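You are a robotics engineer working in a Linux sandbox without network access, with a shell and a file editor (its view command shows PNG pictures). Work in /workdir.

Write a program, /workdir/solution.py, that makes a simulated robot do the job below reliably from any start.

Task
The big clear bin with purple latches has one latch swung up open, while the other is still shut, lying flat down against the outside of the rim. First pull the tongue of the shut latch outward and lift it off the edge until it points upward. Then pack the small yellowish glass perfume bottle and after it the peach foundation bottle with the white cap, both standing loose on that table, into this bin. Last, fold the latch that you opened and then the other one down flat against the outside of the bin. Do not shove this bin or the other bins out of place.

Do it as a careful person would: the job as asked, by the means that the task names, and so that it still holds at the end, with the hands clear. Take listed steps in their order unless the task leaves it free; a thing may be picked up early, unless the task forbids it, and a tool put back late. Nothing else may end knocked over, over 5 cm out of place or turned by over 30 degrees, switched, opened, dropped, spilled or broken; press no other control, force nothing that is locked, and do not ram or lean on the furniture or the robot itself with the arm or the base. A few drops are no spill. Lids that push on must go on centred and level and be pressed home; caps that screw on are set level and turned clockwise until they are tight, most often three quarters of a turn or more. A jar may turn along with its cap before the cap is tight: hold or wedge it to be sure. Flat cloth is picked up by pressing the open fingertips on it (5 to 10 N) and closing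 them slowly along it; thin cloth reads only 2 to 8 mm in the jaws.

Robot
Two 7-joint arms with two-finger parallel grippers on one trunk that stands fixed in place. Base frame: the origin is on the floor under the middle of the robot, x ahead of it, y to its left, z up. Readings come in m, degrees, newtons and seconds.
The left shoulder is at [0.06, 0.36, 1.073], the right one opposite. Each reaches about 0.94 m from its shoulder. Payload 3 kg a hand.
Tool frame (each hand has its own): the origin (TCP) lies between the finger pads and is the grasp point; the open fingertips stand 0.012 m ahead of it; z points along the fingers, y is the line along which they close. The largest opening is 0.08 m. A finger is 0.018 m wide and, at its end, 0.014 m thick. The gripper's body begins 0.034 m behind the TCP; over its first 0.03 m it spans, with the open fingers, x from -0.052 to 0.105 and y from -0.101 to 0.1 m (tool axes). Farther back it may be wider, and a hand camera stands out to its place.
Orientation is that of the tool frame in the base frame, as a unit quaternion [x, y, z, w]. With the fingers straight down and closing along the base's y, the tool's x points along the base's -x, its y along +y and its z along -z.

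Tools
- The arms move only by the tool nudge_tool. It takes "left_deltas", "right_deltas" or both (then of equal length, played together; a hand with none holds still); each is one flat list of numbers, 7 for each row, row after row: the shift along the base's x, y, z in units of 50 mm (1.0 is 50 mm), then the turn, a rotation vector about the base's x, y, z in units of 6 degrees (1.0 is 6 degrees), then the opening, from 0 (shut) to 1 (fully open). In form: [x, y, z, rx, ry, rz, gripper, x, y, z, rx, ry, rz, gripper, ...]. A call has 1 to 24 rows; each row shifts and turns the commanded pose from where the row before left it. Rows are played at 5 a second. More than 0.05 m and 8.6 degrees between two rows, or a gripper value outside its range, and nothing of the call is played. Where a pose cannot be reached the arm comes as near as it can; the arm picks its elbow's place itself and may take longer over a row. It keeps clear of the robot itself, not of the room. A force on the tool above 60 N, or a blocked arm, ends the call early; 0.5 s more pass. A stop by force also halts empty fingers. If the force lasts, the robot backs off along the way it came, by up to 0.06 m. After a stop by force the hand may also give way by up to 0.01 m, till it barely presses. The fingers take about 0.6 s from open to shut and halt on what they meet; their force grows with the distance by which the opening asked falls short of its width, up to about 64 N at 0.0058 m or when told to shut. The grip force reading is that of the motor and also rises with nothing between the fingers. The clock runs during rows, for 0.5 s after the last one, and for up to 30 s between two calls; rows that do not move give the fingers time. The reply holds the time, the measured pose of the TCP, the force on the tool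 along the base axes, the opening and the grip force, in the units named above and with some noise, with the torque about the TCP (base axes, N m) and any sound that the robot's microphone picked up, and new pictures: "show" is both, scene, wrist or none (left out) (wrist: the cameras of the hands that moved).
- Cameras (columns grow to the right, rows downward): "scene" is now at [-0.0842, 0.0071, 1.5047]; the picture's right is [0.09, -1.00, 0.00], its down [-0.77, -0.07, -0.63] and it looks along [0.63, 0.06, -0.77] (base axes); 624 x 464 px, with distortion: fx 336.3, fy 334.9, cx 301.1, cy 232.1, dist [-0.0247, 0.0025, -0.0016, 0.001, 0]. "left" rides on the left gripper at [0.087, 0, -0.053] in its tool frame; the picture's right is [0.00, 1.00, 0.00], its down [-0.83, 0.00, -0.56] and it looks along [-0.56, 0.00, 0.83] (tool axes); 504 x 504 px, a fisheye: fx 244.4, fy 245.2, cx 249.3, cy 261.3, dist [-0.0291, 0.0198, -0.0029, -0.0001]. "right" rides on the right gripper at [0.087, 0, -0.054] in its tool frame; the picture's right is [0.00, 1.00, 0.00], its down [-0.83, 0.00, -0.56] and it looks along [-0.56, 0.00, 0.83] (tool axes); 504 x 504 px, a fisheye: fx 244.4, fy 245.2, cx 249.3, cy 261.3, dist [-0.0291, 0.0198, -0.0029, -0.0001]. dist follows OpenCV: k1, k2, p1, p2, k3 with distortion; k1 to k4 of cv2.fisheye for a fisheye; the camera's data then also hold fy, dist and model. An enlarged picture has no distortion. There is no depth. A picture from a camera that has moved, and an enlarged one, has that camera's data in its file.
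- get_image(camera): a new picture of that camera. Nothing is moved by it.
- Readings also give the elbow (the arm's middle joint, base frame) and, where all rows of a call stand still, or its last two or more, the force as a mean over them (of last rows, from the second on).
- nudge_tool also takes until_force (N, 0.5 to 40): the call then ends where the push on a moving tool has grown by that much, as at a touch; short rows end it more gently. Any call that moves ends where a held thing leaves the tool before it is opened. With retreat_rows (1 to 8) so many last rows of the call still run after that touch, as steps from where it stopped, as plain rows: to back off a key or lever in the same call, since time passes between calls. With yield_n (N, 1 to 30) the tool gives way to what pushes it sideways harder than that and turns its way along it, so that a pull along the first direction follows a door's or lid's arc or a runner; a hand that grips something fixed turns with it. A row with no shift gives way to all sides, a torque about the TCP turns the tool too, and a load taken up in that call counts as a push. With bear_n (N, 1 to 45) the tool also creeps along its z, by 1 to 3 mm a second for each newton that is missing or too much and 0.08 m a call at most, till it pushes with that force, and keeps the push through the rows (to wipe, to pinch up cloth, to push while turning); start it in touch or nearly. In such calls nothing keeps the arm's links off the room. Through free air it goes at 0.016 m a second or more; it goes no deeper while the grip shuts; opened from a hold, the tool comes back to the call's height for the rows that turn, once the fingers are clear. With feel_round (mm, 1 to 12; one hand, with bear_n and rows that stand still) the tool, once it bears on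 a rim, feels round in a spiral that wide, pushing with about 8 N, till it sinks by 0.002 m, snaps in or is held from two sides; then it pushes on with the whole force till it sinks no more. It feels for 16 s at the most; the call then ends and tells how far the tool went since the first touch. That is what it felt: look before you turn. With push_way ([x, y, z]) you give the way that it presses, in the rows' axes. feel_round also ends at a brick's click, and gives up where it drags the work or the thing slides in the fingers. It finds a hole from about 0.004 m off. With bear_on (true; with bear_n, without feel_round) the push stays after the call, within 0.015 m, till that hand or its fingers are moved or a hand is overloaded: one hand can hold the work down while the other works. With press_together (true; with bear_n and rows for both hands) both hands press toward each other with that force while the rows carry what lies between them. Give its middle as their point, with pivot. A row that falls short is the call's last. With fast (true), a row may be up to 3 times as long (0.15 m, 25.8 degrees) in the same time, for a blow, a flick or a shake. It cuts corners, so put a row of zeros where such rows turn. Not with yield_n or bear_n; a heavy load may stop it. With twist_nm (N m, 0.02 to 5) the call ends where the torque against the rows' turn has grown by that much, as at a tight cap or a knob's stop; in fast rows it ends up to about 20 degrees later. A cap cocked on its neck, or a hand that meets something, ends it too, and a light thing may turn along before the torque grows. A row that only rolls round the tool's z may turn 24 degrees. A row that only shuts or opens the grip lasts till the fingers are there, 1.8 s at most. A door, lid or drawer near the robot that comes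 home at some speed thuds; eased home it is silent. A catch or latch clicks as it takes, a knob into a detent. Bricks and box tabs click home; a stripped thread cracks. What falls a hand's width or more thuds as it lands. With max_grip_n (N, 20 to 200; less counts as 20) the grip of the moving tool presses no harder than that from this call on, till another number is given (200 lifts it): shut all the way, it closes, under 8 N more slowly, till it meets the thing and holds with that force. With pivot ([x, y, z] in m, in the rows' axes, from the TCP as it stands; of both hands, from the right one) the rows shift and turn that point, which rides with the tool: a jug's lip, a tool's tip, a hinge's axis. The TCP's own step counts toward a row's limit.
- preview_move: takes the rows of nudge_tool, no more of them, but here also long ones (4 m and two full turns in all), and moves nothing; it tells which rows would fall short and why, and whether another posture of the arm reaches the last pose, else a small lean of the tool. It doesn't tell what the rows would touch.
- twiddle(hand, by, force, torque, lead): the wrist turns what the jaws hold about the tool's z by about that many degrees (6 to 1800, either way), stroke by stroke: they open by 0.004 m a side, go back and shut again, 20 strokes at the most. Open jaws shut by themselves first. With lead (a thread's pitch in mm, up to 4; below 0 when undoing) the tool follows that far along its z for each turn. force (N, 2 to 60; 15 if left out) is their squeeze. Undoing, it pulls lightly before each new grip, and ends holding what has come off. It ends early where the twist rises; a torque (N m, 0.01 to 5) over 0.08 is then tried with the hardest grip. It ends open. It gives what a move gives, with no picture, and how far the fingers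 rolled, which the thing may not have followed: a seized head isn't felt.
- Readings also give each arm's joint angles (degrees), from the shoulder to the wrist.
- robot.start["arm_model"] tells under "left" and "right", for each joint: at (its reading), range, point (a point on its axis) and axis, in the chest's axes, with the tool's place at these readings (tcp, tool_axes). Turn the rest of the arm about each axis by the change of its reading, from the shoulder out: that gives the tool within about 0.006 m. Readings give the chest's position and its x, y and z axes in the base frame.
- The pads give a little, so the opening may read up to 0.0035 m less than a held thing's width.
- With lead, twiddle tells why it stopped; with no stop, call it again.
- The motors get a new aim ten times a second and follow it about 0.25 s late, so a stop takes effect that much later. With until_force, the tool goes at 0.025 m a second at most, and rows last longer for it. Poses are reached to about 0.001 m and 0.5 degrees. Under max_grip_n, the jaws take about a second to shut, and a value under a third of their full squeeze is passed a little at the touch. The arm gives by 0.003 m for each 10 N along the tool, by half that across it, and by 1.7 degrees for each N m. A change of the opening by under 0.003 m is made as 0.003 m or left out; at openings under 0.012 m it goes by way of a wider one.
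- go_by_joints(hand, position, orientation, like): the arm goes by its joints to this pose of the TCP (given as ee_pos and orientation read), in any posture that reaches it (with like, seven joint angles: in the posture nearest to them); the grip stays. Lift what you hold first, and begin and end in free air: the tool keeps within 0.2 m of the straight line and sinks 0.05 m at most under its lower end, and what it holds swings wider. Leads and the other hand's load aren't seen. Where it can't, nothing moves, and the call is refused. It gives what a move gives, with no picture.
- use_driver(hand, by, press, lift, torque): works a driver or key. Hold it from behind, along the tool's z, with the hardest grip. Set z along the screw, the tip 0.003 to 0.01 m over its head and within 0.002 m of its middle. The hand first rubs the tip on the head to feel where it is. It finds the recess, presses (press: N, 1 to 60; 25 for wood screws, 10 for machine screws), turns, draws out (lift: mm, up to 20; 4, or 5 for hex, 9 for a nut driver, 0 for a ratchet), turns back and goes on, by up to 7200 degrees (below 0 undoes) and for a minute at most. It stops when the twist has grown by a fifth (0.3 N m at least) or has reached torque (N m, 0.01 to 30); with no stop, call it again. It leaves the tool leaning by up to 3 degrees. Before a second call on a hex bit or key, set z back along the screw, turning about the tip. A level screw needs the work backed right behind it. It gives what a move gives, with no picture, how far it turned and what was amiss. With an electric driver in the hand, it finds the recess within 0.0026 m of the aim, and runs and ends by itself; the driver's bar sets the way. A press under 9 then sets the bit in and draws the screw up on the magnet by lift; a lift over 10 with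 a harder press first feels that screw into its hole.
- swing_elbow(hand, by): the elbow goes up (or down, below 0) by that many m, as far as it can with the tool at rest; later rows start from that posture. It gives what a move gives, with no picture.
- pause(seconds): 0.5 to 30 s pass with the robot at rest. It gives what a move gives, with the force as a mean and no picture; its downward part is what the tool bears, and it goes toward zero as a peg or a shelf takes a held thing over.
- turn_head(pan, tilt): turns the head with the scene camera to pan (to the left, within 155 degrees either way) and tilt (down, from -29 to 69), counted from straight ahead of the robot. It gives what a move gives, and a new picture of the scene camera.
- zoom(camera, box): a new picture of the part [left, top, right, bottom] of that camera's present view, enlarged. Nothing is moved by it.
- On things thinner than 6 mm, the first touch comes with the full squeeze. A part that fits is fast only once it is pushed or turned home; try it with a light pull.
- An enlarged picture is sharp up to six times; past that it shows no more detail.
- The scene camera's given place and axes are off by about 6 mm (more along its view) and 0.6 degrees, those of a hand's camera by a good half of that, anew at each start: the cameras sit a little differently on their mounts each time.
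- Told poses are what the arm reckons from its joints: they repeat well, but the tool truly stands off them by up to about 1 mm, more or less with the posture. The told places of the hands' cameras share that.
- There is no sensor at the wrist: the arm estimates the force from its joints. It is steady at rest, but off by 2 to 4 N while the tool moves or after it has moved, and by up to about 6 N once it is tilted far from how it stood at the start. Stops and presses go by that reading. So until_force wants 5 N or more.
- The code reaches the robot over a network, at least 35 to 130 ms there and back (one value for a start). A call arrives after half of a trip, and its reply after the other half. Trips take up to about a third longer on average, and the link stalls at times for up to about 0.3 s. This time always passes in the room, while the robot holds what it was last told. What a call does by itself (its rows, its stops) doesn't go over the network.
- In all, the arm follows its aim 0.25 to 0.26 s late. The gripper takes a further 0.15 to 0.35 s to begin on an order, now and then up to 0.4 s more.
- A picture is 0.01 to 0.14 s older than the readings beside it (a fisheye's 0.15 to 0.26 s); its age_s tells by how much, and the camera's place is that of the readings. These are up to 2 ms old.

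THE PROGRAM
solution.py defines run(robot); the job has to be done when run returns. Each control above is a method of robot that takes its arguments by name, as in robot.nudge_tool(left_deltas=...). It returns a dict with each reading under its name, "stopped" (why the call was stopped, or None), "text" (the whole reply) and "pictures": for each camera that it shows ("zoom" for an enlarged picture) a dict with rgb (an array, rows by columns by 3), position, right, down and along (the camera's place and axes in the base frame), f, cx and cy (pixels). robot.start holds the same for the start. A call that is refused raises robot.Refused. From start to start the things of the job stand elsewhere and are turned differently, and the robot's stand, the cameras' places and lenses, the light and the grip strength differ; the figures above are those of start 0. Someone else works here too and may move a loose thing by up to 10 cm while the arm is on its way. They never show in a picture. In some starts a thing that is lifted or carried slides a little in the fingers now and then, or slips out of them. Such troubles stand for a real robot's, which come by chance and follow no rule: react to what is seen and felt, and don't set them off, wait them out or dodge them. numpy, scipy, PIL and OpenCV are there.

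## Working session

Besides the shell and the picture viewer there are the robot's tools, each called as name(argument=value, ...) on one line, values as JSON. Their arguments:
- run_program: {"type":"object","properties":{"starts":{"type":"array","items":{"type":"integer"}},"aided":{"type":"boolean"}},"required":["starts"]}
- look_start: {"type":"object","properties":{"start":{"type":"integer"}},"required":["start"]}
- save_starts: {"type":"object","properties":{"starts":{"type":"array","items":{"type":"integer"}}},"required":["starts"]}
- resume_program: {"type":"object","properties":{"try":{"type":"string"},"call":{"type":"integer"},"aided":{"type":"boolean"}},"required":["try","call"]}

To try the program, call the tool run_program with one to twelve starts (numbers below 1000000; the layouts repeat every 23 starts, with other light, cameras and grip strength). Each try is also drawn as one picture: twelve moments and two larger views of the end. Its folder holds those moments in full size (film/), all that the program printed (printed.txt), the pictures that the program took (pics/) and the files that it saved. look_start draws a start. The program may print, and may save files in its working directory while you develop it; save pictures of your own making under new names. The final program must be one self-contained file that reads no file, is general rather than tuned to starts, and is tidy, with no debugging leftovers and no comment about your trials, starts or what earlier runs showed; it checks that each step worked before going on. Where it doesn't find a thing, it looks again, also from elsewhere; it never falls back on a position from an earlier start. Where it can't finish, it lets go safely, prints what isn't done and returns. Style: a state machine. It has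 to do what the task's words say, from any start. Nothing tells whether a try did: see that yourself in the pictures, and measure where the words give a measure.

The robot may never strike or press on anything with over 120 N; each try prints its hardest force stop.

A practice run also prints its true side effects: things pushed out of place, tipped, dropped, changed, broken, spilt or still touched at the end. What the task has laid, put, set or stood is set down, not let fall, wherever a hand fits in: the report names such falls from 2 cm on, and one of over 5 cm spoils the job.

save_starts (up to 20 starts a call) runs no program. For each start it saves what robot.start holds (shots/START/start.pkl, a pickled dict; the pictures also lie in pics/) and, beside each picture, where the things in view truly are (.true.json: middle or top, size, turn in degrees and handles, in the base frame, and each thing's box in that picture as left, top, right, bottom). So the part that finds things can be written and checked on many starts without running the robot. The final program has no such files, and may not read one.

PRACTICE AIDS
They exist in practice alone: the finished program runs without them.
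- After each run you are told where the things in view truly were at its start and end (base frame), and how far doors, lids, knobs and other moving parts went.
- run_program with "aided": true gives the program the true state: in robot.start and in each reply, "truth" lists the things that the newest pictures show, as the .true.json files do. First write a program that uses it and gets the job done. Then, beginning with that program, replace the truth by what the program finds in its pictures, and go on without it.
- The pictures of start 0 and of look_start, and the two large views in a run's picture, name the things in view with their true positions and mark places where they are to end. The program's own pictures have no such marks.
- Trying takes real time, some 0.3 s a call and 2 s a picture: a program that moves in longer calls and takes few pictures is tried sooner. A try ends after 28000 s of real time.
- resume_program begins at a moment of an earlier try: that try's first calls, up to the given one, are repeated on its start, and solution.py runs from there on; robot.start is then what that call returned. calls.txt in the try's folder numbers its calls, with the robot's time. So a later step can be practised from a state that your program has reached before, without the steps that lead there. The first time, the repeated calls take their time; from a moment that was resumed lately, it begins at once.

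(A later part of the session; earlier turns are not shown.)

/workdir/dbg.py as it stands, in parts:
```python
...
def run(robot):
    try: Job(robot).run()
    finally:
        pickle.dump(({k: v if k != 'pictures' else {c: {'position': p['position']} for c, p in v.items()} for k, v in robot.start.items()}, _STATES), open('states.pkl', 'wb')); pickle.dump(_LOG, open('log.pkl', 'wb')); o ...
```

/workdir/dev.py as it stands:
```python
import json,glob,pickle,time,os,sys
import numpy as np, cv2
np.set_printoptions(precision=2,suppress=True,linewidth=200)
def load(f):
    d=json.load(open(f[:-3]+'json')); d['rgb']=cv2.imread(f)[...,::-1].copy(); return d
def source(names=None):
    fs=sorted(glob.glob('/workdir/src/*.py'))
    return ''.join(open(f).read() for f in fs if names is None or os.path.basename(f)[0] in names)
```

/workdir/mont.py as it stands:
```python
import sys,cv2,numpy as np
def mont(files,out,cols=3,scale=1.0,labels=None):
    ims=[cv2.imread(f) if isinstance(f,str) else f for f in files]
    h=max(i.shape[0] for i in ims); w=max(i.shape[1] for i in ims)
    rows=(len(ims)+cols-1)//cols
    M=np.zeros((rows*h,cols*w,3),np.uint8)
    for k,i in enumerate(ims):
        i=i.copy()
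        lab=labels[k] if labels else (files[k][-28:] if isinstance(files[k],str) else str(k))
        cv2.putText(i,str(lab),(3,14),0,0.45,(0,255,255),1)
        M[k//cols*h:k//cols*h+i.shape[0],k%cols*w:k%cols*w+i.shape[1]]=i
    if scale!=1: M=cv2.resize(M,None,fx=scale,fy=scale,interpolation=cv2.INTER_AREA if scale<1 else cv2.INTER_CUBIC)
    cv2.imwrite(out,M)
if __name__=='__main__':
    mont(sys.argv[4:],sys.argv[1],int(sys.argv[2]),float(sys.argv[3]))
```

View /workdir/runs/027_start43/film.png

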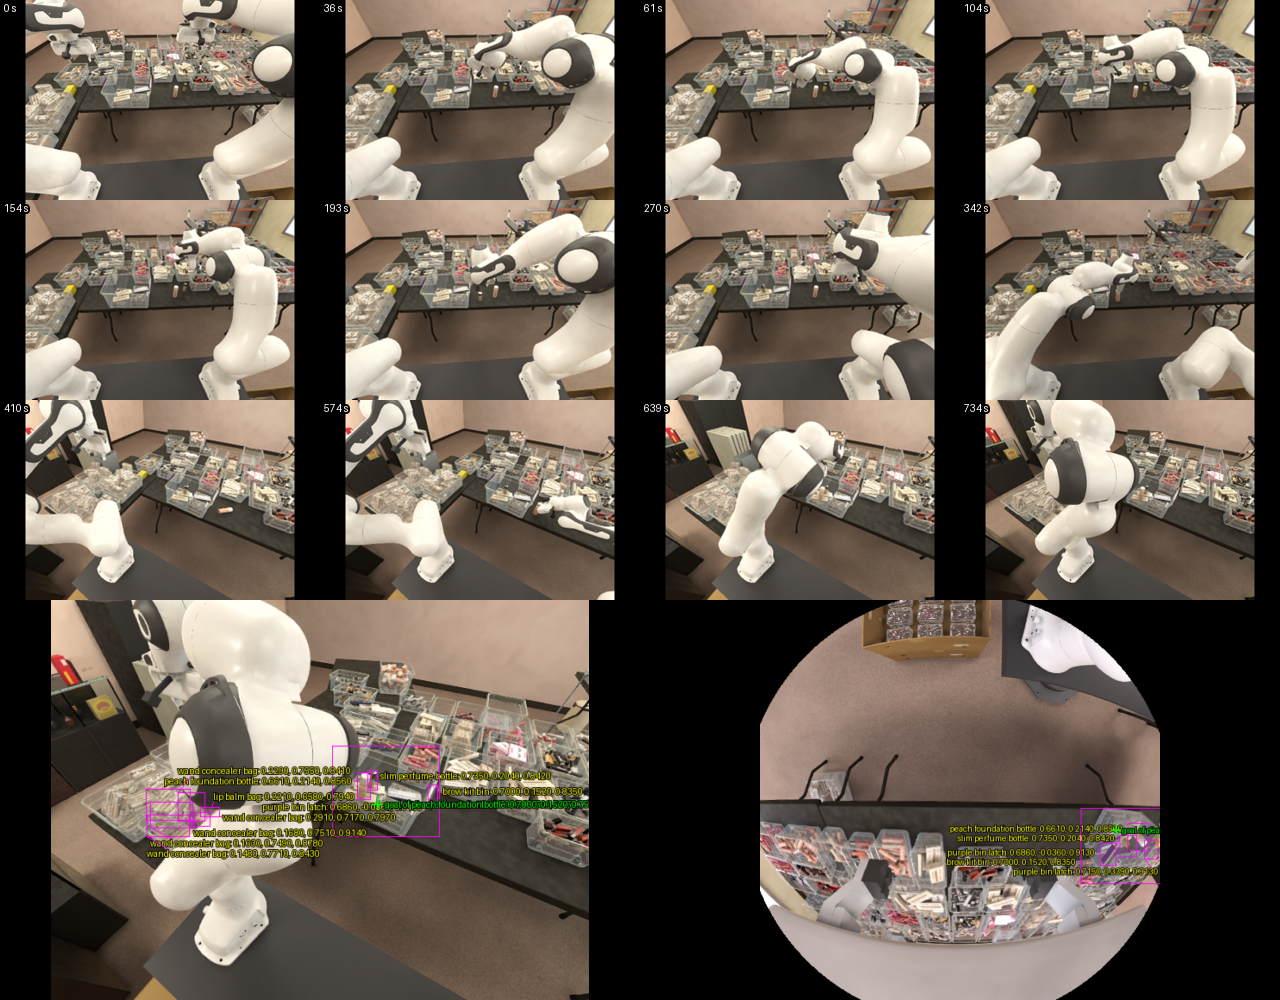

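run_program(starts=[28,33,35,36,37,38,39,40,41,42,44,45], aided=true)

```text
start 28: the program ran to its end; ended at 487 s after 356 calls; force stops 0; side effects: none; picture: runs/028_start28/film.png
truly, at the start (base frame, m): purple bin latch middle [0.726, 0.125, 0.91], turned to 0.0 degrees (shut 0.0, open 180.0); slim perfume bottle middle [0.792, -0.259, 0.786], turned -115.0 degrees; brow kit bin middle [0.71, 0.313, 0.831], turned 5.0 degrees; peach foundation bottle middle [0.833, -0.166, 0.8], turned 17.0 degrees; purple bin latch middle [0.694, 0.5, 0.927], turned to 180.0 degrees (shut 0.0, open 180.0)
truly, at the end (base frame, m): purple bin latch middle [0.725, 0.129, 0.91], turned to 0.0 degrees (shut 0.0, open 180.0); slim perfume bottle middle [0.735, 0.372, 0.838], turned 26.0 degrees; brow kit bin middle [0.71, 0.316, 0.831], turned 5.0 degrees; peach foundation bottle middle [0.663, 0.375, 0.852], turned 60.0 degrees; purple bin latch middle [0.694, 0.504, 0.91], turned to 0.0 degrees (shut 0.0, open 180.0)
truly, parts that move: purple bin latch turns from 0 (shut) to 180 (open) degrees: 0 at the start, 0 to 0 on the way, 0 at the end; purple bin latch turns from 0 (shut) to 180 (open) degrees: 180 at the start, 180 to 180 on the way, 180 at the end; purple bin latch turns from 0 (shut) to 180 (open) degrees: 0 at the start, 0 to 0 on the way, 0 at the end; purple bin latch turns from 0 (shut) to 180 (open) degrees: 0.2 at the start, 0.2 to 0.2 on the way, 0.2 at the end; purple bin latch turns from 0 (shut) to 180 (open) degrees: 180 at the start, 180 to 180 on the way, 180 at the end; purple bin latch turns from 0 (shut) to 180 (open) degrees: 14.2 at the start, 13.6 to 14.2 on the way, 13.6 at the end; purple bin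 latch turns from 0 (shut) to 180 (open) degrees: 180 at the start, 180 to 180 on the way, 180 at the end; purple bin latch turns from 0 (shut) to 180 (open) degrees: 12.1 at the start, 0 to 12.1 on the way, 0 at the end
Done.

start 33: the program ran to its end; ended at 404 s after 312 calls; force stops 0; side effects: none; picture: runs/028_start33/film.png
truly, at the start (base frame, m): purple bin latch middle [0.642, 0.02, 0.899], turned to 0.0 degrees (shut 0.0, open 180.0); slim perfume bottle middle [0.709, -0.191, 0.775], turned -105.0 degrees; brow kit bin middle [0.636, 0.208, 0.82], turned 2.0 degrees; peach foundation bottle middle [0.587, -0.37, 0.789], turned -44.0 degrees; purple bin latch middle [0.63, 0.396, 0.916], turned to 180.0 degrees (shut 0.0, open 180.0); cream brow kit middle [0.594, 0.271, 0.776], turned 109.0 degrees; cream brow kit middle [0.665, 0.263, 0.776], turned 113.0 degrees; mascara bag middle [0.579, 0.289, 0.752], turned 92.0 degrees; navy brow kit middle [0.67, 0.114, 0.812], turned 110.0 degrees; mascara bag middle [0.586, 0.123, 0.788], turned 89.0 degrees; mascara bag middle [0.688, 0.293, 0.752], turned 93.0 degrees; mascara bag middle [0.692, 0.125, 0.788], turned 92.0 degrees; mascara bag middle [0.584, 0.124, 0.752], turned 91.0 degrees; silver mascara middle [0.892, 0.368, 0.851], turned 16.0 degrees; mascara bag middle [0.693, 0.126, 0.752], turned 92.0 degrees
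truly, at the end (base frame, m): purple bin latch middle [0.642, 0.021, 0.899], turned to 0.0 degrees (shut 0.0, open 180.0); slim perfume bottle middle [0.662, 0.262, 0.827], turned -40.0 degrees; brow kit bin middle [0.636, 0.209, 0.82], turned 2.0 degrees; peach foundation bottle middle [0.591, 0.272, 0.841], turned 5.0 degrees; purple bin latch middle [0.63, 0.397, 0.899], turned to 0.0 degrees (shut 0.0, open 180.0); wand concealer bag middle [0.394, 0.697, 0.825], turned 159.0 degrees; wand concealer bag middle [0.556, 0.706, 0.888], turned -28.0 degrees; lip balm bag middle [0.253, 0.657, 0.777], turned 177.0 degrees
truly, parts that move: purple bin latch turns from 0 (shut) to 180 (open) degrees: 0 at the start, 0 to 0 on the way, 0 at the end; purple bin latch turns from 0 (shut) to 180 (open) degrees: 180 at the start, 180 to 180 on the way, 180 at the end; purple bin latch turns from 0 (shut) to 180 (open) degrees: 0.3 at the start, 0.3 to 0.3 on the way, 0.3 at the end; purple bin latch turns from 0 (shut) to 180 (open) degrees: 26.7 at the start, 26.7 to 126.1 on the way, 126.1 at the end; purple bin latch turns from 0 (shut) to 180 (open) degrees: 180 at the start, 19.9 to 180 on the way, 19.9 at the end; purple bin latch turns from 0 (shut) to 180 (open) degrees: 180 at the start, 0 to 180 on the way, 0 at the end; purple bin latch turns from 0 (shut) to 180 (open) degrees: 11 at the start, 11 to 11 on the way, 11 at the end; purple bin latch turns from 0 (shut) to 180 (open) degrees: 180 at the start, 180 to 180 on the way, 180 at the end
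Done.

start 35: the program ran to its end; ended at 483 s after 338 calls; force stops 0; side effects: none; picture: runs/028_start35/film.png
truly, at the start (base frame, m): purple bin latch middle [0.757, 0.0, 0.915], turned to 0.0 degrees (shut 0.0, open 180.0); slim perfume bottle middle [0.621, -0.497, 0.792], turned 75.0 degrees; brow kit bin middle [0.768, 0.187, 0.837], turned -4.0 degrees; peach foundation bottle middle [0.719, -0.408, 0.806], turned -81.0 degrees; purple bin latch middle [0.78, 0.375, 0.932], turned to 180.0 degrees (shut 0.0, open 180.0)
truly, at the end (base frame, m): purple bin latch middle [0.758, 0.002, 0.915], turned to 0.0 degrees (shut 0.0, open 180.0); slim perfume bottle middle [0.8, 0.241, 0.844], turned 74.0 degrees; brow kit bin middle [0.769, 0.189, 0.837], turned -3.0 degrees; peach foundation bottle middle [0.734, 0.252, 0.858], turned -54.0 degrees; purple bin latch middle [0.78, 0.377, 0.915], turned to 0.0 degrees (shut 0.0, open 180.0); wand concealer bag middle [0.456, 0.678, 0.841], turned 160.0 degrees; lip balm bag middle [0.315, 0.637, 0.794], turned 177.0 degrees; bagged bin middle [0.244, 0.716, 0.804], turned -4.0 degrees
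truly, parts that move: purple bin latch turns from 0 (shut) to 180 (open) degrees: 0 at the start, 0 to 0.3 on the way, 0.3 at the end; purple bin latch turns from 0 (shut) to 180 (open) degrees: 180 at the start, 180 to 180 on the way, 180 at the end; purple bin latch turns from 0 (shut) to 180 (open) degrees: 180 at the start, 180 to 180 on the way, 180 at the end; purple bin latch turns from 0 (shut) to 180 (open) degrees: 25 at the start, 11.9 to 180 on the way, 11.9 at the end; purple bin latch turns from 0 (shut) to 180 (open) degrees: 180 at the start, 180 to 180 on the way, 180 at the end; purple bin latch turns from 0 (shut) to 180 (open) degrees: 11.1 at the start, 11.1 to 11.1 on the way, 11.1 at the end; purple bin latch turns from 0 (shut) to 180 (open) degrees: 180 at the start, 180 to 180 on the way, 180 at the end; purple bin latch turns from 0 (shut) to 180 (open) degrees: -0 at the start, -0 to -0 on the way, 0 at the end
Done.

start 36: the program ran to its end; ended at 369 s after 286 calls; force stops 0; side effects: none; picture: runs/028_start36/film.png
truly, at the start (base frame, m): purple bin latch middle [0.691, 0.099, 0.916], turned to 0.0 degrees (shut 0.0, open 180.0); slim perfume bottle middle [0.718, 0.003, 0.793], turned 134.0 degrees; brow kit bin middle [0.674, 0.287, 0.838], turned 5.0 degrees; peach foundation bottle middle [0.547, -0.059, 0.807], turned 6.0 degrees; purple bin latch middle [0.657, 0.474, 0.933], turned to 180.0 degrees (shut 0.0, open 180.0)
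truly, at the end (base frame, m): purple bin latch middle [0.691, 0.099, 0.916], turned to 0.0 degrees (shut 0.0, open 180.0); slim perfume bottle middle [0.699, 0.343, 0.845], turned 56.0 degrees; brow kit bin middle [0.673, 0.287, 0.838], turned 5.0 degrees; peach foundation bottle middle [0.626, 0.346, 0.859], turned 44.0 degrees; purple bin latch middle [0.656, 0.474, 0.916], turned to 0.0 degrees (shut 0.0, open 180.0); wand concealer bag middle [0.322, 0.828, 0.898], turned 4.0 degrees; wand concealer bag middle [0.29, 0.724, 0.843], turned 168.0 degrees; wand concealer bag middle [0.293, 0.849, 0.864], turned 180.0 degrees; wand concealer bag middle [0.026, 0.757, 0.917], turned 19.0 degrees
truly, parts that move: purple bin latch turns from 0 (shut) to 180 (open) degrees: 0 at the start, 0 to 0 on the way, 0 at the end; purple bin latch turns from 0 (shut) to 180 (open) degrees: 180 at the start, 180 to 180 on the way, 180 at the end; purple bin latch turns from 0 (shut) to 180 (open) degrees: 0.3 at the start, 0.3 to 0.3 on the way, 0.3 at the end; purple bin latch turns from 0 (shut) to 180 (open) degrees: 21.5 at the start, 0 to 180 on the way, 0 at the end; purple bin latch turns from 0 (shut) to 180 (open) degrees: 10.8 at the start, 10.8 to 10.8 on the way, 10.8 at the end; purple bin latch turns from 0 (shut) to 180 (open) degrees: 180 at the start, 11.4 to 180 on the way, 11.4 at the end; purple bin latch turns from 0 (shut) to 180 (open) degrees: -0 at the start, -0 to -0 on the way, 0 at the end; purple bin latch turns from 0 (shut) to 180 (open) degrees: 10.8 at the start, -0 to 10.8 on the way, 0 at the end
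Done.

start 37: the program ran to its end; ended at 594 s after 495 calls; force stops 0; side effects: none; picture: runs/028_start37/film.png
truly, at the start (base frame, m): purple bin latch middle [0.706, 0.068, 0.906], turned to 0.0 degrees (shut 0.0, open 180.0); slim perfume bottle middle [0.672, -0.474, 0.782], turned 1.0 degrees; brow kit bin middle [0.704, 0.256, 0.827], turned 1.0 degrees; peach foundation bottle middle [0.71, -0.231, 0.796], turned 167.0 degrees; purple bin latch middle [0.702, 0.444, 0.923], turned to 180.0 degrees (shut 0.0, open 180.0)
truly, at the end (base frame, m): purple bin latch middle [0.708, 0.071, 0.923], turned to 180.0 degrees (shut 0.0, open 180.0); slim perfume bottle middle [0.731, 0.312, 0.834], turned 59.0 degrees; brow kit bin middle [0.705, 0.259, 0.827], turned 1.0 degrees; peach foundation bottle middle [0.776, -0.025, 0.754], turned 109.0 degrees; purple bin latch middle [0.701, 0.447, 0.923], turned to 180.0 degrees (shut 0.0, open 180.0); wand concealer bag middle [0.397, 0.823, 0.888], turned -1.0 degrees; wand concealer bag middle [0.356, 0.722, 0.832], turned 164.0 degrees; wand concealer bag middle [0.517, 0.743, 0.894], turned -24.0 degrees; wand concealer bag middle [0.48, 0.722, 0.839], turned 0.0 degrees; wand concealer bag middle [0.369, 0.847, 0.854], turned 175.0 degrees
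truly, parts that move: purple bin latch turns from 0 (shut) to 180 (open) degrees: 0 at the start, 0 to 0 on the way, 0 at the end; purple bin latch turns from 0 (shut) to 180 (open) degrees: 180 at the start, 180 to 180 on the way, 180 at the end; purple bin latch turns from 0 (shut) to 180 (open) degrees: 0 at the start, 0 to 0 on the way, 0 at the end; purple bin latch turns from 0 (shut) to 180 (open) degrees: 0.2 at the start, 0.2 to 0.2 on the way, 0.2 at the end; purple bin latch turns from 0 (shut) to 180 (open) degrees: 180 at the start, 180 to 180 on the way, 180 at the end; purple bin latch turns from 0 (shut) to 180 (open) degrees: 20.8 at the start, 20.8 to 180 on the way, 180 at the end; purple bin latch turns from 0 (shut) to 180 (open) degrees: 180 at the start, 180 to 180 on the way, 180 at the end
STOW: the foundation bottle is not in the fingers
PICK: no hand has a way to take the foundation bottle
PICK: no hand has a way to take the foundation bottle
PICK: no hand has a way to take the foundation bottle
PICK: no hand has a way to take the foundation bottle
PICK: no hand has a way to take the foundation bottle
PICK: no hand has a way to take the foundation bottle
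PICK: no hand has a way to take the foundation bottle
PICK: no hand has a way to take the foundation bottle
Not done: pack the foundation bottle; fold the latch that was shut; fold the other latch.

start 38: the program ran to its end; ended at 443 s after 337 calls; force stops 0; side effects: none; picture: runs/028_start38/film.png
truly, at the start (base frame, m): purple bin latch middle [0.654, 0.014, 0.911], turned to 0.0 degrees (shut 0.0, open 180.0); slim perfume bottle middle [0.564, -0.407, 0.787], turned -80.0 degrees; brow kit bin middle [0.67, 0.201, 0.832], turned -5.0 degrees; peach foundation bottle middle [0.765, -0.323, 0.801], turned -171.0 degrees; purple bin latch middle [0.685, 0.388, 0.928], turned to 180.0 degrees (shut 0.0, open 180.0); cream brow kit middle [0.635, 0.269, 0.788], turned 103.0 degrees; cream brow kit middle [0.704, 0.253, 0.788], turned 107.0 degrees; navy brow kit middle [0.693, 0.104, 0.824], turned 103.0 degrees; mascara bag middle [0.61, 0.122, 0.8], turned 82.0 degrees; mascara bag middle [0.622, 0.288, 0.764], turned 86.0 degrees; mascara bag middle [0.716, 0.112, 0.8], turned 86.0 degrees; mascara bag middle [0.731, 0.28, 0.764], turned 86.0 degrees; mascara bag middle [0.609, 0.124, 0.764], turned 85.0 degrees; silver mascara middle [0.927, 0.359, 0.863], turned 16.0 degrees
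truly, at the end (base frame, m): purple bin latch middle [0.654, 0.015, 0.911], turned to 0.0 degrees (shut 0.0, open 180.0); slim perfume bottle middle [0.703, 0.254, 0.839], turned -83.0 degrees; brow kit bin middle [0.669, 0.203, 0.832], turned -5.0 degrees; peach foundation bottle middle [0.633, 0.27, 0.853], turned 174.0 degrees; purple bin latch middle [0.685, 0.39, 0.911], turned to 0.0 degrees (shut 0.0, open 180.0); wand concealer bag middle [0.17, 0.757, 0.912], turned 10.0 degrees; wand concealer bag middle [0.165, 0.755, 0.876], turned 101.0 degrees; wand concealer bag middle [0.474, 0.784, 0.893], turned -5.0 degrees; wand concealer bag middle [0.426, 0.686, 0.837], turned 160.0 degrees; wand concealer bag middle [0.232, 0.758, 0.839], turned 9.0 degrees; lip balm bag middle [0.286, 0.644, 0.79], turned 177.0 degrees; wand concealer bag middle [0.448, 0.809, 0.859], turned 172.0 degrees; wand concealer bag middle [0.331, 0.725, 0.797], turned -52.0 degrees; wand concealer bag middle [0.292, 0.718, 0.794], turned -92.0 degrees; wand concealer bag middle [0.588, 0.695, 0.9], turned -27.0 degrees; wand concealer bag middle [0.151, 0.778, 0.84], turned 174.0 degrees
truly, parts that move: purple bin latch turns from 0 (shut) to 180 (open) degrees: 0 at the start, 0 to 2 on the way, 2 at the end; purple bin latch turns from 0 (shut) to 180 (open) degrees: 180 at the start, 180 to 180 on the way, 180 at the end; purple bin latch turns from 0 (shut) to 180 (open) degrees: 180 at the start, 180 to 180 on the way, 180 at the end; purple bin latch turns from 0 (shut) to 180 (open) degrees: 21.7 at the start, 0 to 131.2 on the way, 0 at the end; purple bin latch turns from 0 (shut) to 180 (open) degrees: 180 at the start, -0 to 180 on the way, 0 at the end; purple bin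 latch turns from 0 (shut) to 180 (open) degrees: 180 at the start, -0 to 180 on the way, 0 at the end; purple bin latch turns from 0 (shut) to 180 (open) degrees: 180 at the start, 11.6 to 180 on the way, 11.6 at the end
Done.

start 39: the program ran to its end; ended at 411 s after 312 calls; force stops 0; side effects: none; picture: runs/028_start39/film.png
truly, at the start (base frame, m): purple bin latch middle [0.693, 0.134, 0.909], turned to 0.0 degrees (shut 0.0, open 180.0); slim perfume bottle middle [0.61, -0.303, 0.786], turned 156.0 degrees; brow kit bin middle [0.682, 0.322, 0.831], turned 3.0 degrees; peach foundation bottle middle [0.562, -0.211, 0.8], turned 1.0 degrees; purple bin latch middle [0.67, 0.509, 0.926], turned to 180.0 degrees (shut 0.0, open 180.0)
truly, at the end (base frame, m): purple bin latch middle [0.693, 0.136, 0.909], turned to 0.0 degrees (shut 0.0, open 180.0); slim perfume bottle middle [0.706, 0.377, 0.838], turned -151.0 degrees; brow kit bin middle [0.681, 0.324, 0.831], turned 3.0 degrees; peach foundation bottle middle [0.636, 0.385, 0.852], turned 51.0 degrees; purple bin latch middle [0.67, 0.511, 0.909], turned to 0.0 degrees (shut 0.0, open 180.0)
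truly, parts that move: purple bin latch turns from 0 (shut) to 180 (open) degrees: 0 at the start, 0 to 130.1 on the way, 130.1 at the end; purple bin latch turns from 0 (shut) to 180 (open) degrees: 180 at the start, 180 to 180 on the way, 180 at the end; purple bin latch turns from 0 (shut) to 180 (open) degrees: 180 at the start, 10.8 to 180 on the way, 10.8 at the end; purple bin latch turns from 0 (shut) to 180 (open) degrees: 0.1 at the start, 0.1 to 0.1 on the way, 0.1 at the end; purple bin latch turns from 0 (shut) to 180 (open) degrees: 180 at the start, 180 to 180 on the way, 180 at the end; purple bin latch turns from 0 (shut) to 180 (open) degrees: 180 at the start, 180 to 180 on the way, 180 at the end; purple bin latch turns from 0 (shut) to 180 (open) degrees: 180 at the start, 0 to 180 on the way, 0 at the end; purple bin latch turns from 0 (shut) to 180 (open) degrees: 10.8 at the start, 10.8 to 10.8 on the way, 10.8 at the end
Done.

start 40: the program ran to its end; ended at 417 s after 312 calls; force stops 0; side effects: none; picture: runs/028_start40/film.png
truly, at the start (base frame, m): purple bin latch middle [0.728, 0.08, 0.906], turned to 0.0 degrees (shut 0.0, open 180.0); slim perfume bottle middle [0.648, -0.033, 0.782], turned -28.0 degrees; brow kit bin middle [0.735, 0.268, 0.827], turned -2.0 degrees; peach foundation bottle middle [0.645, -0.298, 0.796], turned 135.0 degrees; purple bin latch middle [0.743, 0.456, 0.923], turned to 180.0 degrees (shut 0.0, open 180.0); navy brow kit middle [0.763, 0.172, 0.819], turned 106.0 degrees; mascara bag middle [0.679, 0.186, 0.795], turned 85.0 degrees
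truly, at the end (base frame, m): purple bin latch middle [0.727, 0.08, 0.906], turned to 0.0 degrees (shut 0.0, open 180.0); slim perfume bottle middle [0.764, 0.32, 0.834], turned 17.0 degrees; brow kit bin middle [0.735, 0.268, 0.827], turned -2.0 degrees; peach foundation bottle middle [0.696, 0.335, 0.848], turned -125.0 degrees; purple bin latch middle [0.743, 0.456, 0.906], turned to 0.0 degrees (shut 0.0, open 180.0)
truly, parts that move: purple bin latch turns from 0 (shut) to 180 (open) degrees: 0 at the start, 0 to 0 on the way, 0 at the end; purple bin latch turns from 0 (shut) to 180 (open) degrees: 180 at the start, -0 to 180 on the way, 0 at the end; purple bin latch turns from 0 (shut) to 180 (open) degrees: 0.2 at the start, 0 to 127.7 on the way, 0 at the end; purple bin latch turns from 0 (shut) to 180 (open) degrees: 180 at the start, -0 to 180 on the way, 0 at the end; purple bin latch turns from 0 (shut) to 180 (open) degrees: 180 at the start, 11.7 to 180 on the way, 11.7 at the end; purple bin latch turns from 0 (shut) to 180 (open) degrees: 0 at the start, 0 to 0 on the way, 0 at the end; purple bin latch turns from 0 (shut) to 180 (open) degrees: 11 at the start, 11 to 11 on the way, 11 at the end
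Done.

start 41: the program ran to its end; ended at 448 s after 345 calls; force stops 0; side effects: none; picture: runs/028_start41/film.png
truly, at the start (base frame, m): purple bin latch middle [0.722, 0.104, 0.914], turned to 0.0 degrees (shut 0.0, open 180.0); slim perfume bottle middle [0.836, -0.3, 0.791], turned -16.0 degrees; brow kit bin middle [0.718, 0.292, 0.836], turned 1.0 degrees; peach foundation bottle middle [0.671, -0.248, 0.805], turned 68.0 degrees; purple bin latch middle [0.713, 0.48, 0.931], turned to 180.0 degrees (shut 0.0, open 180.0); brick lipstick middle [0.807, -0.403, 0.835], turned 21.0 degrees; brick lipstick middle [0.78, -0.398, 0.82], turned 87.0 degrees; white brow kit middle [0.928, -0.067, 0.811], turned 101.0 degrees; brick lipstick middle [0.835, -0.389, 0.814], turned 21.0 degrees; brick lipstick middle [0.784, -0.381, 0.787], turned -6.0 degrees
truly, at the end (base frame, m): purple bin latch middle [0.722, 0.102, 0.914], turned to 0.0 degrees (shut 0.0, open 180.0); slim perfume bottle middle [0.744, 0.345, 0.843], turned 137.0 degrees; brow kit bin middle [0.718, 0.29, 0.836], turned 1.0 degrees; peach foundation bottle middle [0.674, 0.353, 0.857], turned -98.0 degrees; purple bin latch middle [0.713, 0.478, 0.914], turned to 0.0 degrees (shut 0.0, open 180.0); wand concealer bag middle [0.102, 0.804, 0.915], turned 15.0 degrees; wand concealer bag middle [0.363, 0.754, 0.84], turned 165.0 degrees; wand concealer bag middle [0.402, 0.855, 0.896], turned 0.0 degrees; wand concealer bag middle [0.097, 0.801, 0.879], turned 106.0 degrees; lip balm bag middle [0.226, 0.701, 0.793], turned -178.0 degrees; wand concealer bag middle [0.163, 0.81, 0.842], turned 14.0 degrees
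truly, parts that move: purple bin latch turns from 0 (shut) to 180 (open) degrees: 0 at the start, 0 to 0.3 on the way, 0 at the end; purple bin latch turns from 0 (shut) to 180 (open) degrees: 180 at the start, 11.2 to 180 on the way, 11.2 at the end; purple bin latch turns from 0 (shut) to 180 (open) degrees: 27.5 at the start, -0 to 180 on the way, -0 at the end; purple bin latch turns from 0 (shut) to 180 (open) degrees: 180 at the start, 180 to 180 on the way, 180 at the end; purple bin latch turns from 0 (shut) to 180 (open) degrees: 11.1 at the start, 11.1 to 11.1 on the way, 11.1 at the end; purple bin latch turns from 0 (shut) to 180 (open) degrees: 180 at the start, 180 to 180 on the way, 180 at the end; purple bin latch turns from 0 (shut) to 180 (open) degrees: 0 at the start, 0 to 0 on the way, 0 at the end; purple bin latch turns from 0 (shut) to 180 (open) degrees: 10.9 at the start, 10.9 to 10.9 on the way, 10.9 at the end
PICK: the right hand met something on its way down
Done.

start 42: the program ran to its end; ended at 487 s after 375 calls; force stops 0; side effects: none; picture: runs/028_start42/film.png
truly, at the start (base frame, m): purple bin latch middle [0.64, 0.071, 0.909], turned to 0.0 degrees (shut 0.0, open 180.0); slim perfume bottle middle [0.646, -0.31, 0.786], turned 153.0 degrees; brow kit bin middle [0.668, 0.257, 0.831], turned -8.0 degrees; peach foundation bottle middle [0.806, -0.096, 0.8], turned -9.0 degrees; purple bin latch middle [0.695, 0.443, 0.926], turned to 180.0 degrees (shut 0.0, open 180.0); cream brow kit middle [0.637, 0.327, 0.787], turned 99.0 degrees; mascara bag middle [0.603, 0.182, 0.799], turned 79.0 degrees; mascara bag middle [0.626, 0.347, 0.763], turned 82.0 degrees
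truly, at the end (base frame, m): purple bin latch middle [0.641, 0.072, 0.909], turned to 0.0 degrees (shut 0.0, open 180.0); slim perfume bottle middle [0.707, 0.307, 0.838], turned 158.0 degrees; brow kit bin middle [0.668, 0.258, 0.831], turned -8.0 degrees; peach foundation bottle middle [0.637, 0.326, 0.852], turned 19.0 degrees; purple bin latch middle [0.695, 0.444, 0.909], turned to 0.0 degrees (shut 0.0, open 180.0)
truly, parts that move: purple bin latch turns from 0 (shut) to 180 (open) degrees: 0 at the start, 0 to 0 on the way, 0 at the end; purple bin latch turns from 0 (shut) to 180 (open) degrees: 180 at the start, 180 to 180 on the way, 180 at the end; purple bin latch turns from 0 (shut) to 180 (open) degrees: -0 at the start, -0 to 129.3 on the way, 0 at the end; purple bin latch turns from 0 (shut) to 180 (open) degrees: 180 at the start, -0 to 180 on the way, 0 at the end; purple bin latch turns from 0 (shut) to 180 (open) degrees: 180 at the start, 16.5 to 180 on the way, 16.5 at the end; purple bin latch turns from 0 (shut) to 180 (open) degrees: 180 at the start, 180 to 180 on the way, 180 at the end; purple bin latch turns from 0 (shut) to 180 (open) degrees: 10.8 at the start, -0 to 10.8 on the way, 0 at the end; purple bin latch turns from 0 (shut) to 180 (open) degrees: 180 at the start, 180 to 180 on the way, 180 at the end
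SET_ASIDE: the foundation bottle is not in the fingers
Done.

start 44: the program ran to its end; ended at 438 s after 327 calls; force stops 0; side effects: none; picture: runs/028_start44/film.png
truly, at the start (base frame, m): purple bin latch middle [0.634, 0.113, 0.918], turned to 0.0 degrees (shut 0.0, open 180.0); slim perfume bottle middle [0.667, -0.31, 0.795], turned -68.0 degrees; brow kit bin middle [0.647, 0.3, 0.84], turned -4.0 degrees; peach foundation bottle middle [0.537, -0.322, 0.809], turned 46.0 degrees; purple bin latch middle [0.659, 0.488, 0.935], turned to 180.0 degrees (shut 0.0, open 180.0); cream brow kit middle [0.611, 0.368, 0.796], turned 104.0 degrees; mascara bag middle [0.588, 0.22, 0.808], turned 83.0 degrees
truly, at the end (base frame, m): purple bin latch middle [0.635, 0.113, 0.918], turned to 0.0 degrees (shut 0.0, open 180.0); slim perfume bottle middle [0.679, 0.353, 0.847], turned 15.0 degrees; brow kit bin middle [0.647, 0.301, 0.84], turned -4.0 degrees; peach foundation bottle middle [0.612, 0.364, 0.861], turned -109.0 degrees; purple bin latch middle [0.66, 0.488, 0.918], turned to 0.0 degrees (shut 0.0, open 180.0); wand concealer bag middle [0.38, 0.828, 0.9], turned -1.0 degrees; wand concealer bag middle [0.499, 0.746, 0.907], turned -24.0 degrees; wand concealer bag middle [0.338, 0.727, 0.844], turned 164.0 degrees; wand concealer bag middle [0.462, 0.726, 0.851], turned -1.0 degrees; wand concealer bag middle [0.352, 0.851, 0.866], turned 175.0 degrees; wand concealer bag middle [0.24, 0.761, 0.805], turned -51.0 degrees; wand concealer bag middle [0.5, 0.84, 0.89], turned -150.0 degrees; lip balm bag middle [0.437, 0.734, 0.813], turned 95.0 degrees
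truly, parts that move: purple bin latch turns from 0 (shut) to 180 (open) degrees: 0 at the start, 0 to 0.3 on the way, 0.3 at the end; purple bin latch turns from 0 (shut) to 180 (open) degrees: 180 at the start, 180 to 180 on the way, 180 at the end; purple bin latch turns from 0 (shut) to 180 (open) degrees: 180 at the start, 10.7 to 180 on the way, 10.7 at the end; purple bin latch turns from 0 (shut) to 180 (open) degrees: 24.6 at the start, 24.6 to 131.9 on the way, 131.9 at the end; purple bin latch turns from 0 (shut) to 180 (open) degrees: 180 at the start, -0 to 180 on the way, 0 at the end; purple bin latch turns from 0 (shut) to 180 (open) degrees: 180 at the start, 11.2 to 180 on the way, 11.2 at the end; purple bin latch turns from 0 (shut) to 180 (open) degrees: 180 at the start, 17.1 to 180 on the way, 17.1 at the end; purple bin latch turns from 0 (shut) to 180 (open) degrees: 0 at the start, 0 to 0 on the way, 0 at the end
Done.

start 45: the program ran to its end; ended at 409 s after 313 calls; force stops 0; side effects: none; picture: runs/028_start45/film.png
truly, at the start (base frame, m): purple bin latch middle [0.603, 0.075, 0.914], turned to 0.0 degrees (shut 0.0, open 180.0); slim perfume bottle middle [0.577, -0.243, 0.791], turned 6.0 degrees; brow kit bin middle [0.639, 0.26, 0.836], turned -11.0 degrees; peach foundation bottle middle [0.652, -0.276, 0.805], turned -170.0 degrees; purple bin latch middle [0.674, 0.445, 0.931], turned to 180.0 degrees (shut 0.0, open 180.0); brick lipstick middle [0.789, -0.361, 0.836], turned 22.0 degrees; brick lipstick middle [0.762, -0.356, 0.82], turned 88.0 degrees; brick lipstick middle [0.817, -0.346, 0.814], turned 22.0 degrees; cream brow kit middle [0.951, -0.223, 0.845], turned 1.0 degrees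; white brow kit middle [0.904, -0.022, 0.812], turned 102.0 degrees; brick lipstick middle [0.766, -0.339, 0.787], turned -5.0 degrees; white brow kit middle [0.945, -0.015, 0.833], turned 72.0 degrees; cream brow kit middle [0.898, -0.016, 0.794], turned -91.0 degrees; navy brow kit middle [0.652, 0.161, 0.828], turned 97.0 degrees; brick lipstick middle [0.797, -0.399, 0.82], turned 21.0 degrees; brick lipstick middle [0.796, -0.417, 0.836], turned 25.0 degrees
truly, at the end (base frame, m): purple bin latch middle [0.603, 0.074, 0.914], turned to 0.0 degrees (shut 0.0, open 180.0); slim perfume bottle middle [0.677, 0.306, 0.843], turned 65.0 degrees; brow kit bin middle [0.638, 0.258, 0.836], turned -11.0 degrees; peach foundation bottle middle [0.609, 0.329, 0.857], turned -93.0 degrees; purple bin latch middle [0.673, 0.443, 0.914], turned to 0.0 degrees (shut 0.0, open 180.0); wand concealer bag middle [0.06, 0.832, 0.915], turned 16.0 degrees
truly, parts that move: purple bin latch turns from 0 (shut) to 180 (open) degrees: 0 at the start, 0 to 180 on the way, 0 at the end; purple bin latch turns from 0 (shut) to 180 (open) degrees: 180 at the start, 180 to 180 on the way, 180 at the end; purple bin latch turns from 0 (shut) to 180 (open) degrees: 10.8 at the start, 10.8 to 10.8 on the way, 10.8 at the end; purple bin latch turns from 0 (shut) to 180 (open) degrees: 180 at the start, 10.8 to 180 on the way, 10.8 at the end; purple bin latch turns from 0 (shut) to 180 (open) degrees: 0 at the start, 0 to 0 on the way, 0 at the end; purple bin latch turns from 0 (shut) to 180 (open) degrees: 10.1 at the start, 10.1 to 10.1 on the way, 10.1 at the end; purple bin latch turns from 0 (shut) to 180 (open) degrees: -0 at the start, -0 to -0 on the way, 0 at the end
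Done.
```

```bash
cd /workdir && grep -H -B3 "left the tool" runs/02[3-8]_*/trace.txt | cut -c1-170 | sed 's/runs.//; s/trace.txt//; s/stopped in//' ; grep -h "touch" runs/028_*/trace.txt | grep -v "row 19\|row [1-4] " | cut -c1-150
```

```text
024_start25/-    right True [ 0.392 -0.735  0.829] to [ 0.392 -0.735  0.829] lean 0 w 80.2 [-0.5 -0.8  0.8] tq 0.17 g 0 None 
024_start25/-   find perf 1 (1, ([ 0.396, -0.739,  0.795])) 0.66 [([ 5., -6.,  1.])]
024_start25/-    right True [ 0.392 -0.735  0.829] to [ 0.392 -0.735  0.829] lean 0 w 34.6 [-0.6 -0.8  0.9] tq 0.19 g 34 None 
024_start25/:    right False [ 0.393 -0.735  0.849] to [ 0.392 -0.735  0.849] lean 0 w 25.8 [ 0.  -0.3 -0.1] tq 0.23 g 8  row 5 (right hand): the 
024_start25/:PICK: the carry was stopped:  row 5 (right hand): the held thing left the tool; the commanded pose is now the measured one
--
024_start26/-   find foun 1 (1, ([0.68 , 0.011, 0.792])) 0.94 [([ 1., -2., -0.])]
024_start26/-    left True [0.679 0.012 0.832] to [0.679 0.012 0.832] lean 0 w 33.9 [-0.6  0.2  1.2] tq 0.05 g 31 None 
024_start26/-== stow t=300
024_start26/:    left False [0.678 0.013 1.01 ] to [0.676 0.356 0.922] lean 0 w 24.4 [-0.2 -0.7 -2.6] tq 0.34 g 0  row 7 (left hand): the held thi
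024_start26/:STOW: the carry was stopped:  row 7 (left hand): the held thing left the tool; the commanded pose is now the measured one
--
024_start33/-   find foun 1 (1, ([ 0.588, -0.371,  0.788])) 0.91 [([ 1., -1., -1.])]
024_start33/-    right True [ 0.587 -0.37   0.828] to [ 0.587 -0.371  0.828] lean 0 w 33.8 [ 0.3 -2.5  1.2] tq 0.24 g 37 None 
024_start33/-== set_aside t=230
024_start33/:    right False [ 0.637 -0.134  0.913] to [ 0.65  -0.072  0.858] lean 0 w 0.0 [ 0.4 -2.9 -0.8] tq 0.20 g 29  row 14 (right hand): the
--
027_start43/-    left True [ 0.667 -0.093  0.846] to [ 0.667 -0.092  0.845] lean 12 w 60.0 [ 0.  -0.6  2. ] tq 0.16 g 0 None 
027_start43/-    left True [ 0.667 -0.093  0.847] to [ 0.667 -0.092  0.845] lean 12 w 33.2 [-0.3 -0.7  4.3] tq 0.21 g 33 None 
027_start43/-== stow t=348
027_start43/:    left False [ 0.666 -0.031  1.084] to [0.665 0.219 0.947] lean 10 w 0.0 [-0.7 -0.3  1.1] tq 0.11 g 26  row 12 (left hand): the hel
--
027_start43/-    right True [ 0.748 -0.279  0.765] to [ 0.748 -0.278  0.765] lean 45 w 59.6 [-0.5  2.3 -0.2] tq 0.30 g 0 None 
027_start43/-    right True [ 0.748 -0.279  0.765] to [ 0.748 -0.278  0.765] lean 45 w 33.2 [-1.2  2.1  3.2] tq 0.47 g 33 None 
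027_start43/-== set_aside t=508
027_start43/:    right False [ 0.741 -0.258  0.851] to [ 0.688 -0.086  0.895] lean 36 w 0.0 [ 2.5  0.1 -1.5] tq 0.21 g 25  row 6 (right hand): the
--
028_start37/-    left True [ 0.691 -0.081  0.838] to [ 0.69  -0.082  0.836] lean 0 w 61.6 [ 0.3 -1.6  0.7] tq 0.14 g 0 None 
028_start37/-    left True [ 0.691 -0.082  0.838] to [ 0.69  -0.082  0.836] lean 0 w 35.3 [ 0.3 -0.9 -0.4] tq 0.26 g 32 None 
028_start37/-== stow t=342
028_start37/:    left False [ 0.69  -0.073  1.076] to [0.661 0.322 0.941] lean 5 w 5.3 [-1.1 -1.  -0.6] tq 0.21 g 0  row 10 (left hand): the held 
--
028_start42/-    right True [ 0.806 -0.097  0.841] to [ 0.806 -0.098  0.84 ] lean 12 w 59.7 [-2.8 -0.5  1.1] tq 0.41 g 0 None 
028_start42/-    right True [ 0.806 -0.097  0.841] to [ 0.806 -0.098  0.84 ] lean 12 w 36.0 [-2.8 -0.5  1.1] tq 0.41 g 32 None 
028_start42/-== set_aside t=290
028_start42/:    right False [ 0.76  -0.071  0.885] to [ 0.708 -0.039  0.89 ] lean 12 w 26.0 [ 0.6 -0.2  0.9] tq 0.12 g 0  row 4 (right hand): the
    left False [0.735 0.374 0.859] to [0.735 0.374 0.842] lean 0 w 36.8 [ 1.2 -2.2 -1. ] tq 0.47 g 33 stopped in row 20 (left hand): touch; the comman
    right False [ 0.71  -0.045  0.842] to [ 0.709 -0.046  0.821] lean 12 w 33.8 [-0.8 -0.5 -0.5] tq 0.27 g 33 stopped in row 20 (right hand): touch; t
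    left False [0.665 0.377 0.895] to [0.664 0.376 0.88 ] lean 0 w 35.7 [ 1.5 -1.9  1.8] tq 0.18 g 33 stopped in row 21 (left hand): touch; the comman
    left False [0.662 0.265 0.848] to [0.662 0.265 0.829] lean 24 w 35.9 [-1.4  1.1 -0.6] tq 0.20 g 38 stopped in row 20 (left hand): touch; the comma
    left False [0.592 0.273 0.882] to [0.592 0.272 0.867] lean 0 w 35.6 [-0.7  0.   1.4] tq 0.13 g 38 stopped in row 21 (left hand): touch; the comman
    right False [ 0.683 -0.072  0.812] to [ 0.682 -0.072  0.791] lean 0 w 36.5 [-0.1 -0.1  2.2] tq 0.15 g 30 stopped in row 20 (right hand): touch; th
    left False [0.802 0.242 0.887] to [0.801 0.242 0.844] lean 0 w 32.2 [-2.1 -1.3 -0.1] tq 0.09 g 32 stopped in row 10 (left hand): touch; the comman
    right False [ 0.702 -0.072  0.868] to [ 0.702 -0.072  0.826] lean 0 w 35.1 [-0.2 -0.1  1.3] tq 0.13 g 32 stopped in row 12 (right hand): touch; th
    left False [0.733 0.255 0.9  ] to [0.732 0.254 0.882] lean 0 w 33.6 [-1.2 -1.1 -0.9] tq 0.19 g 32 stopped in row 20 (left hand): touch; the comman
    right False [ 0.691 -0.084  0.837] to [ 0.691 -0.084  0.817] lean 0 w 36.1 [ 1.  -0.4 -0.6] tq 0.14 g 34 stopped in row 20 (right hand): touch; th
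    right False [ 0.677 -0.098  0.807] to [ 0.676 -0.097  0.787] lean 0 w 35.5 [-0.3  0.4 -4.2] tq 0.17 g 33 stopped in row 20 (right hand): touch; th
    left False [0.702 0.255 0.858] to [0.703 0.255 0.839] lean 0 w 35.6 [ 1.2  0.3 -0.7] tq 0.09 g 32 stopped in row 20 (left hand): touch; the comman
    left False [0.634 0.271 0.893] to [0.634 0.271 0.877] lean 0 w 33.8 [ 0.8  0.6 -0.1] tq 0.07 g 34 stopped in row 20 (left hand): touch; the comman
    left False [0.705 0.377 0.856] to [0.706 0.376 0.84 ] lean 0 w 36.7 [0.5 0.1 1.6] tq 0.33 g 29 stopped in row 21 (left hand): touch; the commanded
    left False [0.634 0.385 0.892] to [0.635 0.384 0.875] lean 0 w 33.8 [1.5 0.4 0.5] tq 0.30 g 31 stopped in row 21 (left hand): touch; the commanded
    left False [0.766 0.321 0.854] to [0.765 0.322 0.838] lean 0 w 36.4 [ 0.9  0.  -1.3] tq 0.11 g 35 stopped in row 21 (left hand): touch; the comman
    left False [0.696 0.334 0.89 ] to [0.695 0.334 0.873] lean 0 w 35.5 [ 1.1 -0.5 -0.9] tq 0.17 g 35 stopped in row 20 (left hand): touch; the comman
    right False [ 0.836 -0.298  0.859] to [ 0.836 -0.3    0.83 ] lean 18 w 60.0 [-1.3 -1.8 -0.1] tq 0.45 g 0 stopped in row 7 (right hand): touch; the
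    right False [ 0.69  -0.028  0.834] to [ 0.69  -0.029  0.81 ] lean 0 w 32.4 [ 0.3 -3.  -0.6] tq 0.60 g 30 stopped in row 18 (right hand): touch; th
    left False [0.744 0.347 0.864] to [0.744 0.347 0.845] lean 0 w 35.1 [ 0.1  0.5 -2.7] tq 0.19 g 34 stopped in row 20 (left hand): touch; the comman
    left False [0.675 0.355 0.899] to [0.673 0.355 0.88 ] lean 24 w 36.0 [-0.2 -1.3 -1.3] tq 0.46 g 34 stopped in row 20 (left hand): touch; the comma
    right False [ 0.688 -0.018  0.805] to [ 0.688 -0.019  0.785] lean 0 w 32.5 [-2.8 -1.8  1.9] tq 0.39 g 30 stopped in row 21 (right hand): touch; th
    left False [0.704 0.307 0.856] to [0.704 0.306 0.84 ] lean 0 w 35.0 [-1.4 -2.5  0.9] tq 0.09 g 31 stopped in row 20 (left hand): touch; the comman
    right False [ 0.69  -0.059  0.84 ] to [ 0.688 -0.059  0.82 ] lean 12 w 34.8 [-1.1 -1.7  0.6] tq 0.21 g 31 stopped in row 20 (right hand): touch; t
    left False [0.636 0.325 0.892] to [0.636 0.326 0.875] lean 0 w 36.2 [-1.6 -1.6  0.2] tq 0.19 g 33 stopped in row 20 (left hand): touch; the comman
    left False [0.68  0.353 0.867] to [0.68  0.352 0.85 ] lean 0 w 34.8 [1.5 2.1 0.8] tq 0.07 g 20 stopped in row 20 (left hand): touch; the commanded
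    left False [0.611 0.366 0.902] to [0.611 0.367 0.885] lean 24 w 35.7 [-1.8  0.1  1.1] tq 0.31 g 21 stopped in row 21 (left hand): touch; the comma
    left False [0.677 0.308 0.862] to [0.677 0.307 0.845] lean 12 w 35.2 [0.2 0.5 0. ] tq 0.14 g 26 stopped in row 20 (left hand): touch; the commande
    left False [0.609 0.33  0.896] to [0.61 0.33 0.88] lean 0 w 33.7 [-0.3  0.5 -1.4] tq 0.11 g 26 stopped in row 20 (left hand): touch; the commanded
```

```bash
cd /workdir && grep -n "" runs/028_start37/trace.txt | sed -n '48,75p' | cut -c1-170; python d_log.py 028_start37 | tail -22 | head -8
```

```text
48:== set_aside t=296
49:    right False [ 0.691 -0.084  0.837] to [ 0.691 -0.084  0.817] lean 0 w 36.1 [ 1.  -0.4 -0.6] tq 0.14 g 34 stopped in row 20 (right hand): touch; the commanded pose 
50:    right False [ 0.691 -0.084  0.837] to [ 0.691 -0.084  0.817] lean 0 w 36.1 [ 0.9 -0.7 -0.5] tq 0.13 g 34 stopped in row 3 (right hand): touch; the commanded pose n
51:== pick t=308
52:   find foun 3 (1, ([ 0.69 , -0.082,  0.795])) 0.83 [([ 0., -0., -1.])]
53:    left True [ 0.691 -0.082  0.888] to [ 0.69  -0.082  0.886] lean 0 w 61.6 [-1.8  0.3 -0.5] tq 0.17 g 0 None 
54:   find foun 1 (1, ([ 0.688, -0.081,  0.795])) 0.74 [([-2.,  1., -1.])]
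55:    left True [ 0.691 -0.081  0.838] to [ 0.69  -0.082  0.836] lean 0 w 61.6 [ 0.3 -1.6  0.7] tq 0.14 g 0 None 
56:    left True [ 0.691 -0.082  0.838] to [ 0.69  -0.082  0.836] lean 0 w 35.3 [ 0.3 -0.9 -0.4] tq 0.26 g 32 None 
57:== stow t=342
58:    left False [ 0.69  -0.073  1.076] to [0.661 0.322 0.941] lean 5 w 5.3 [-1.1 -1.  -0.6] tq 0.21 g 0 stopped in row 10 (left hand): the held thing left the tool; the
59:STOW: the foundation bottle is not in the fingers
60:== find_bin t=350
61:   latch 3 [0.701 0.447 0.913] 180.2 [(([-0.4,  0.2, -1.3]), 180.0)]
62:   latch 3 [0.708 0.071 0.914] 181.4 [(([ 0.4,  0.3, -0.2]), 180.0)]
63:== find_cartons t=387
64:   cartons [([0.731, 0.313, 0.791]), ([0.661, 0.323, 0.791]), ([0.648, 0.361, 0.791]), ([0.716, 0.35 , 0.791])]
65:== survey_table t=399
66:   find foun 3 (0, ([ 0.778, -0.024,  0.754])) 0.55 [([ 2.,  1., -0.])]
67:== pick t=414
68:   find foun 3 (0, ([ 0.776, -0.025,  0.754])) 0.58 [([-0.,  0., -0.])]
69:PICK: no hand has a way to take the foundation bottle
70:== survey_table t=425
71:   find foun 3 (0, ([ 0.777, -0.025,  0.754])) 0.56 [([ 1., -0., -0.])]
72:== pick t=438
73:   find foun 3 (0, ([ 0.775, -0.025,  0.754])) 0.57 [([-1., -0., -0.])]
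74:PICK: no hand has a way to take the foundation bottle
75:== survey_table t=449
9 perfume bottle 3 False 0.34
10 foundation bottle 3 True 0.86
11 foundation bottle 3 True 0.85
12 foundation bottle 1 True 0.9
13 foundation bottle 3 True 0.83
14 foundation bottle 1 True 0.74
15 foundation bottle 3 True 0.55
16 foundation bottle 3 True 0.58
```

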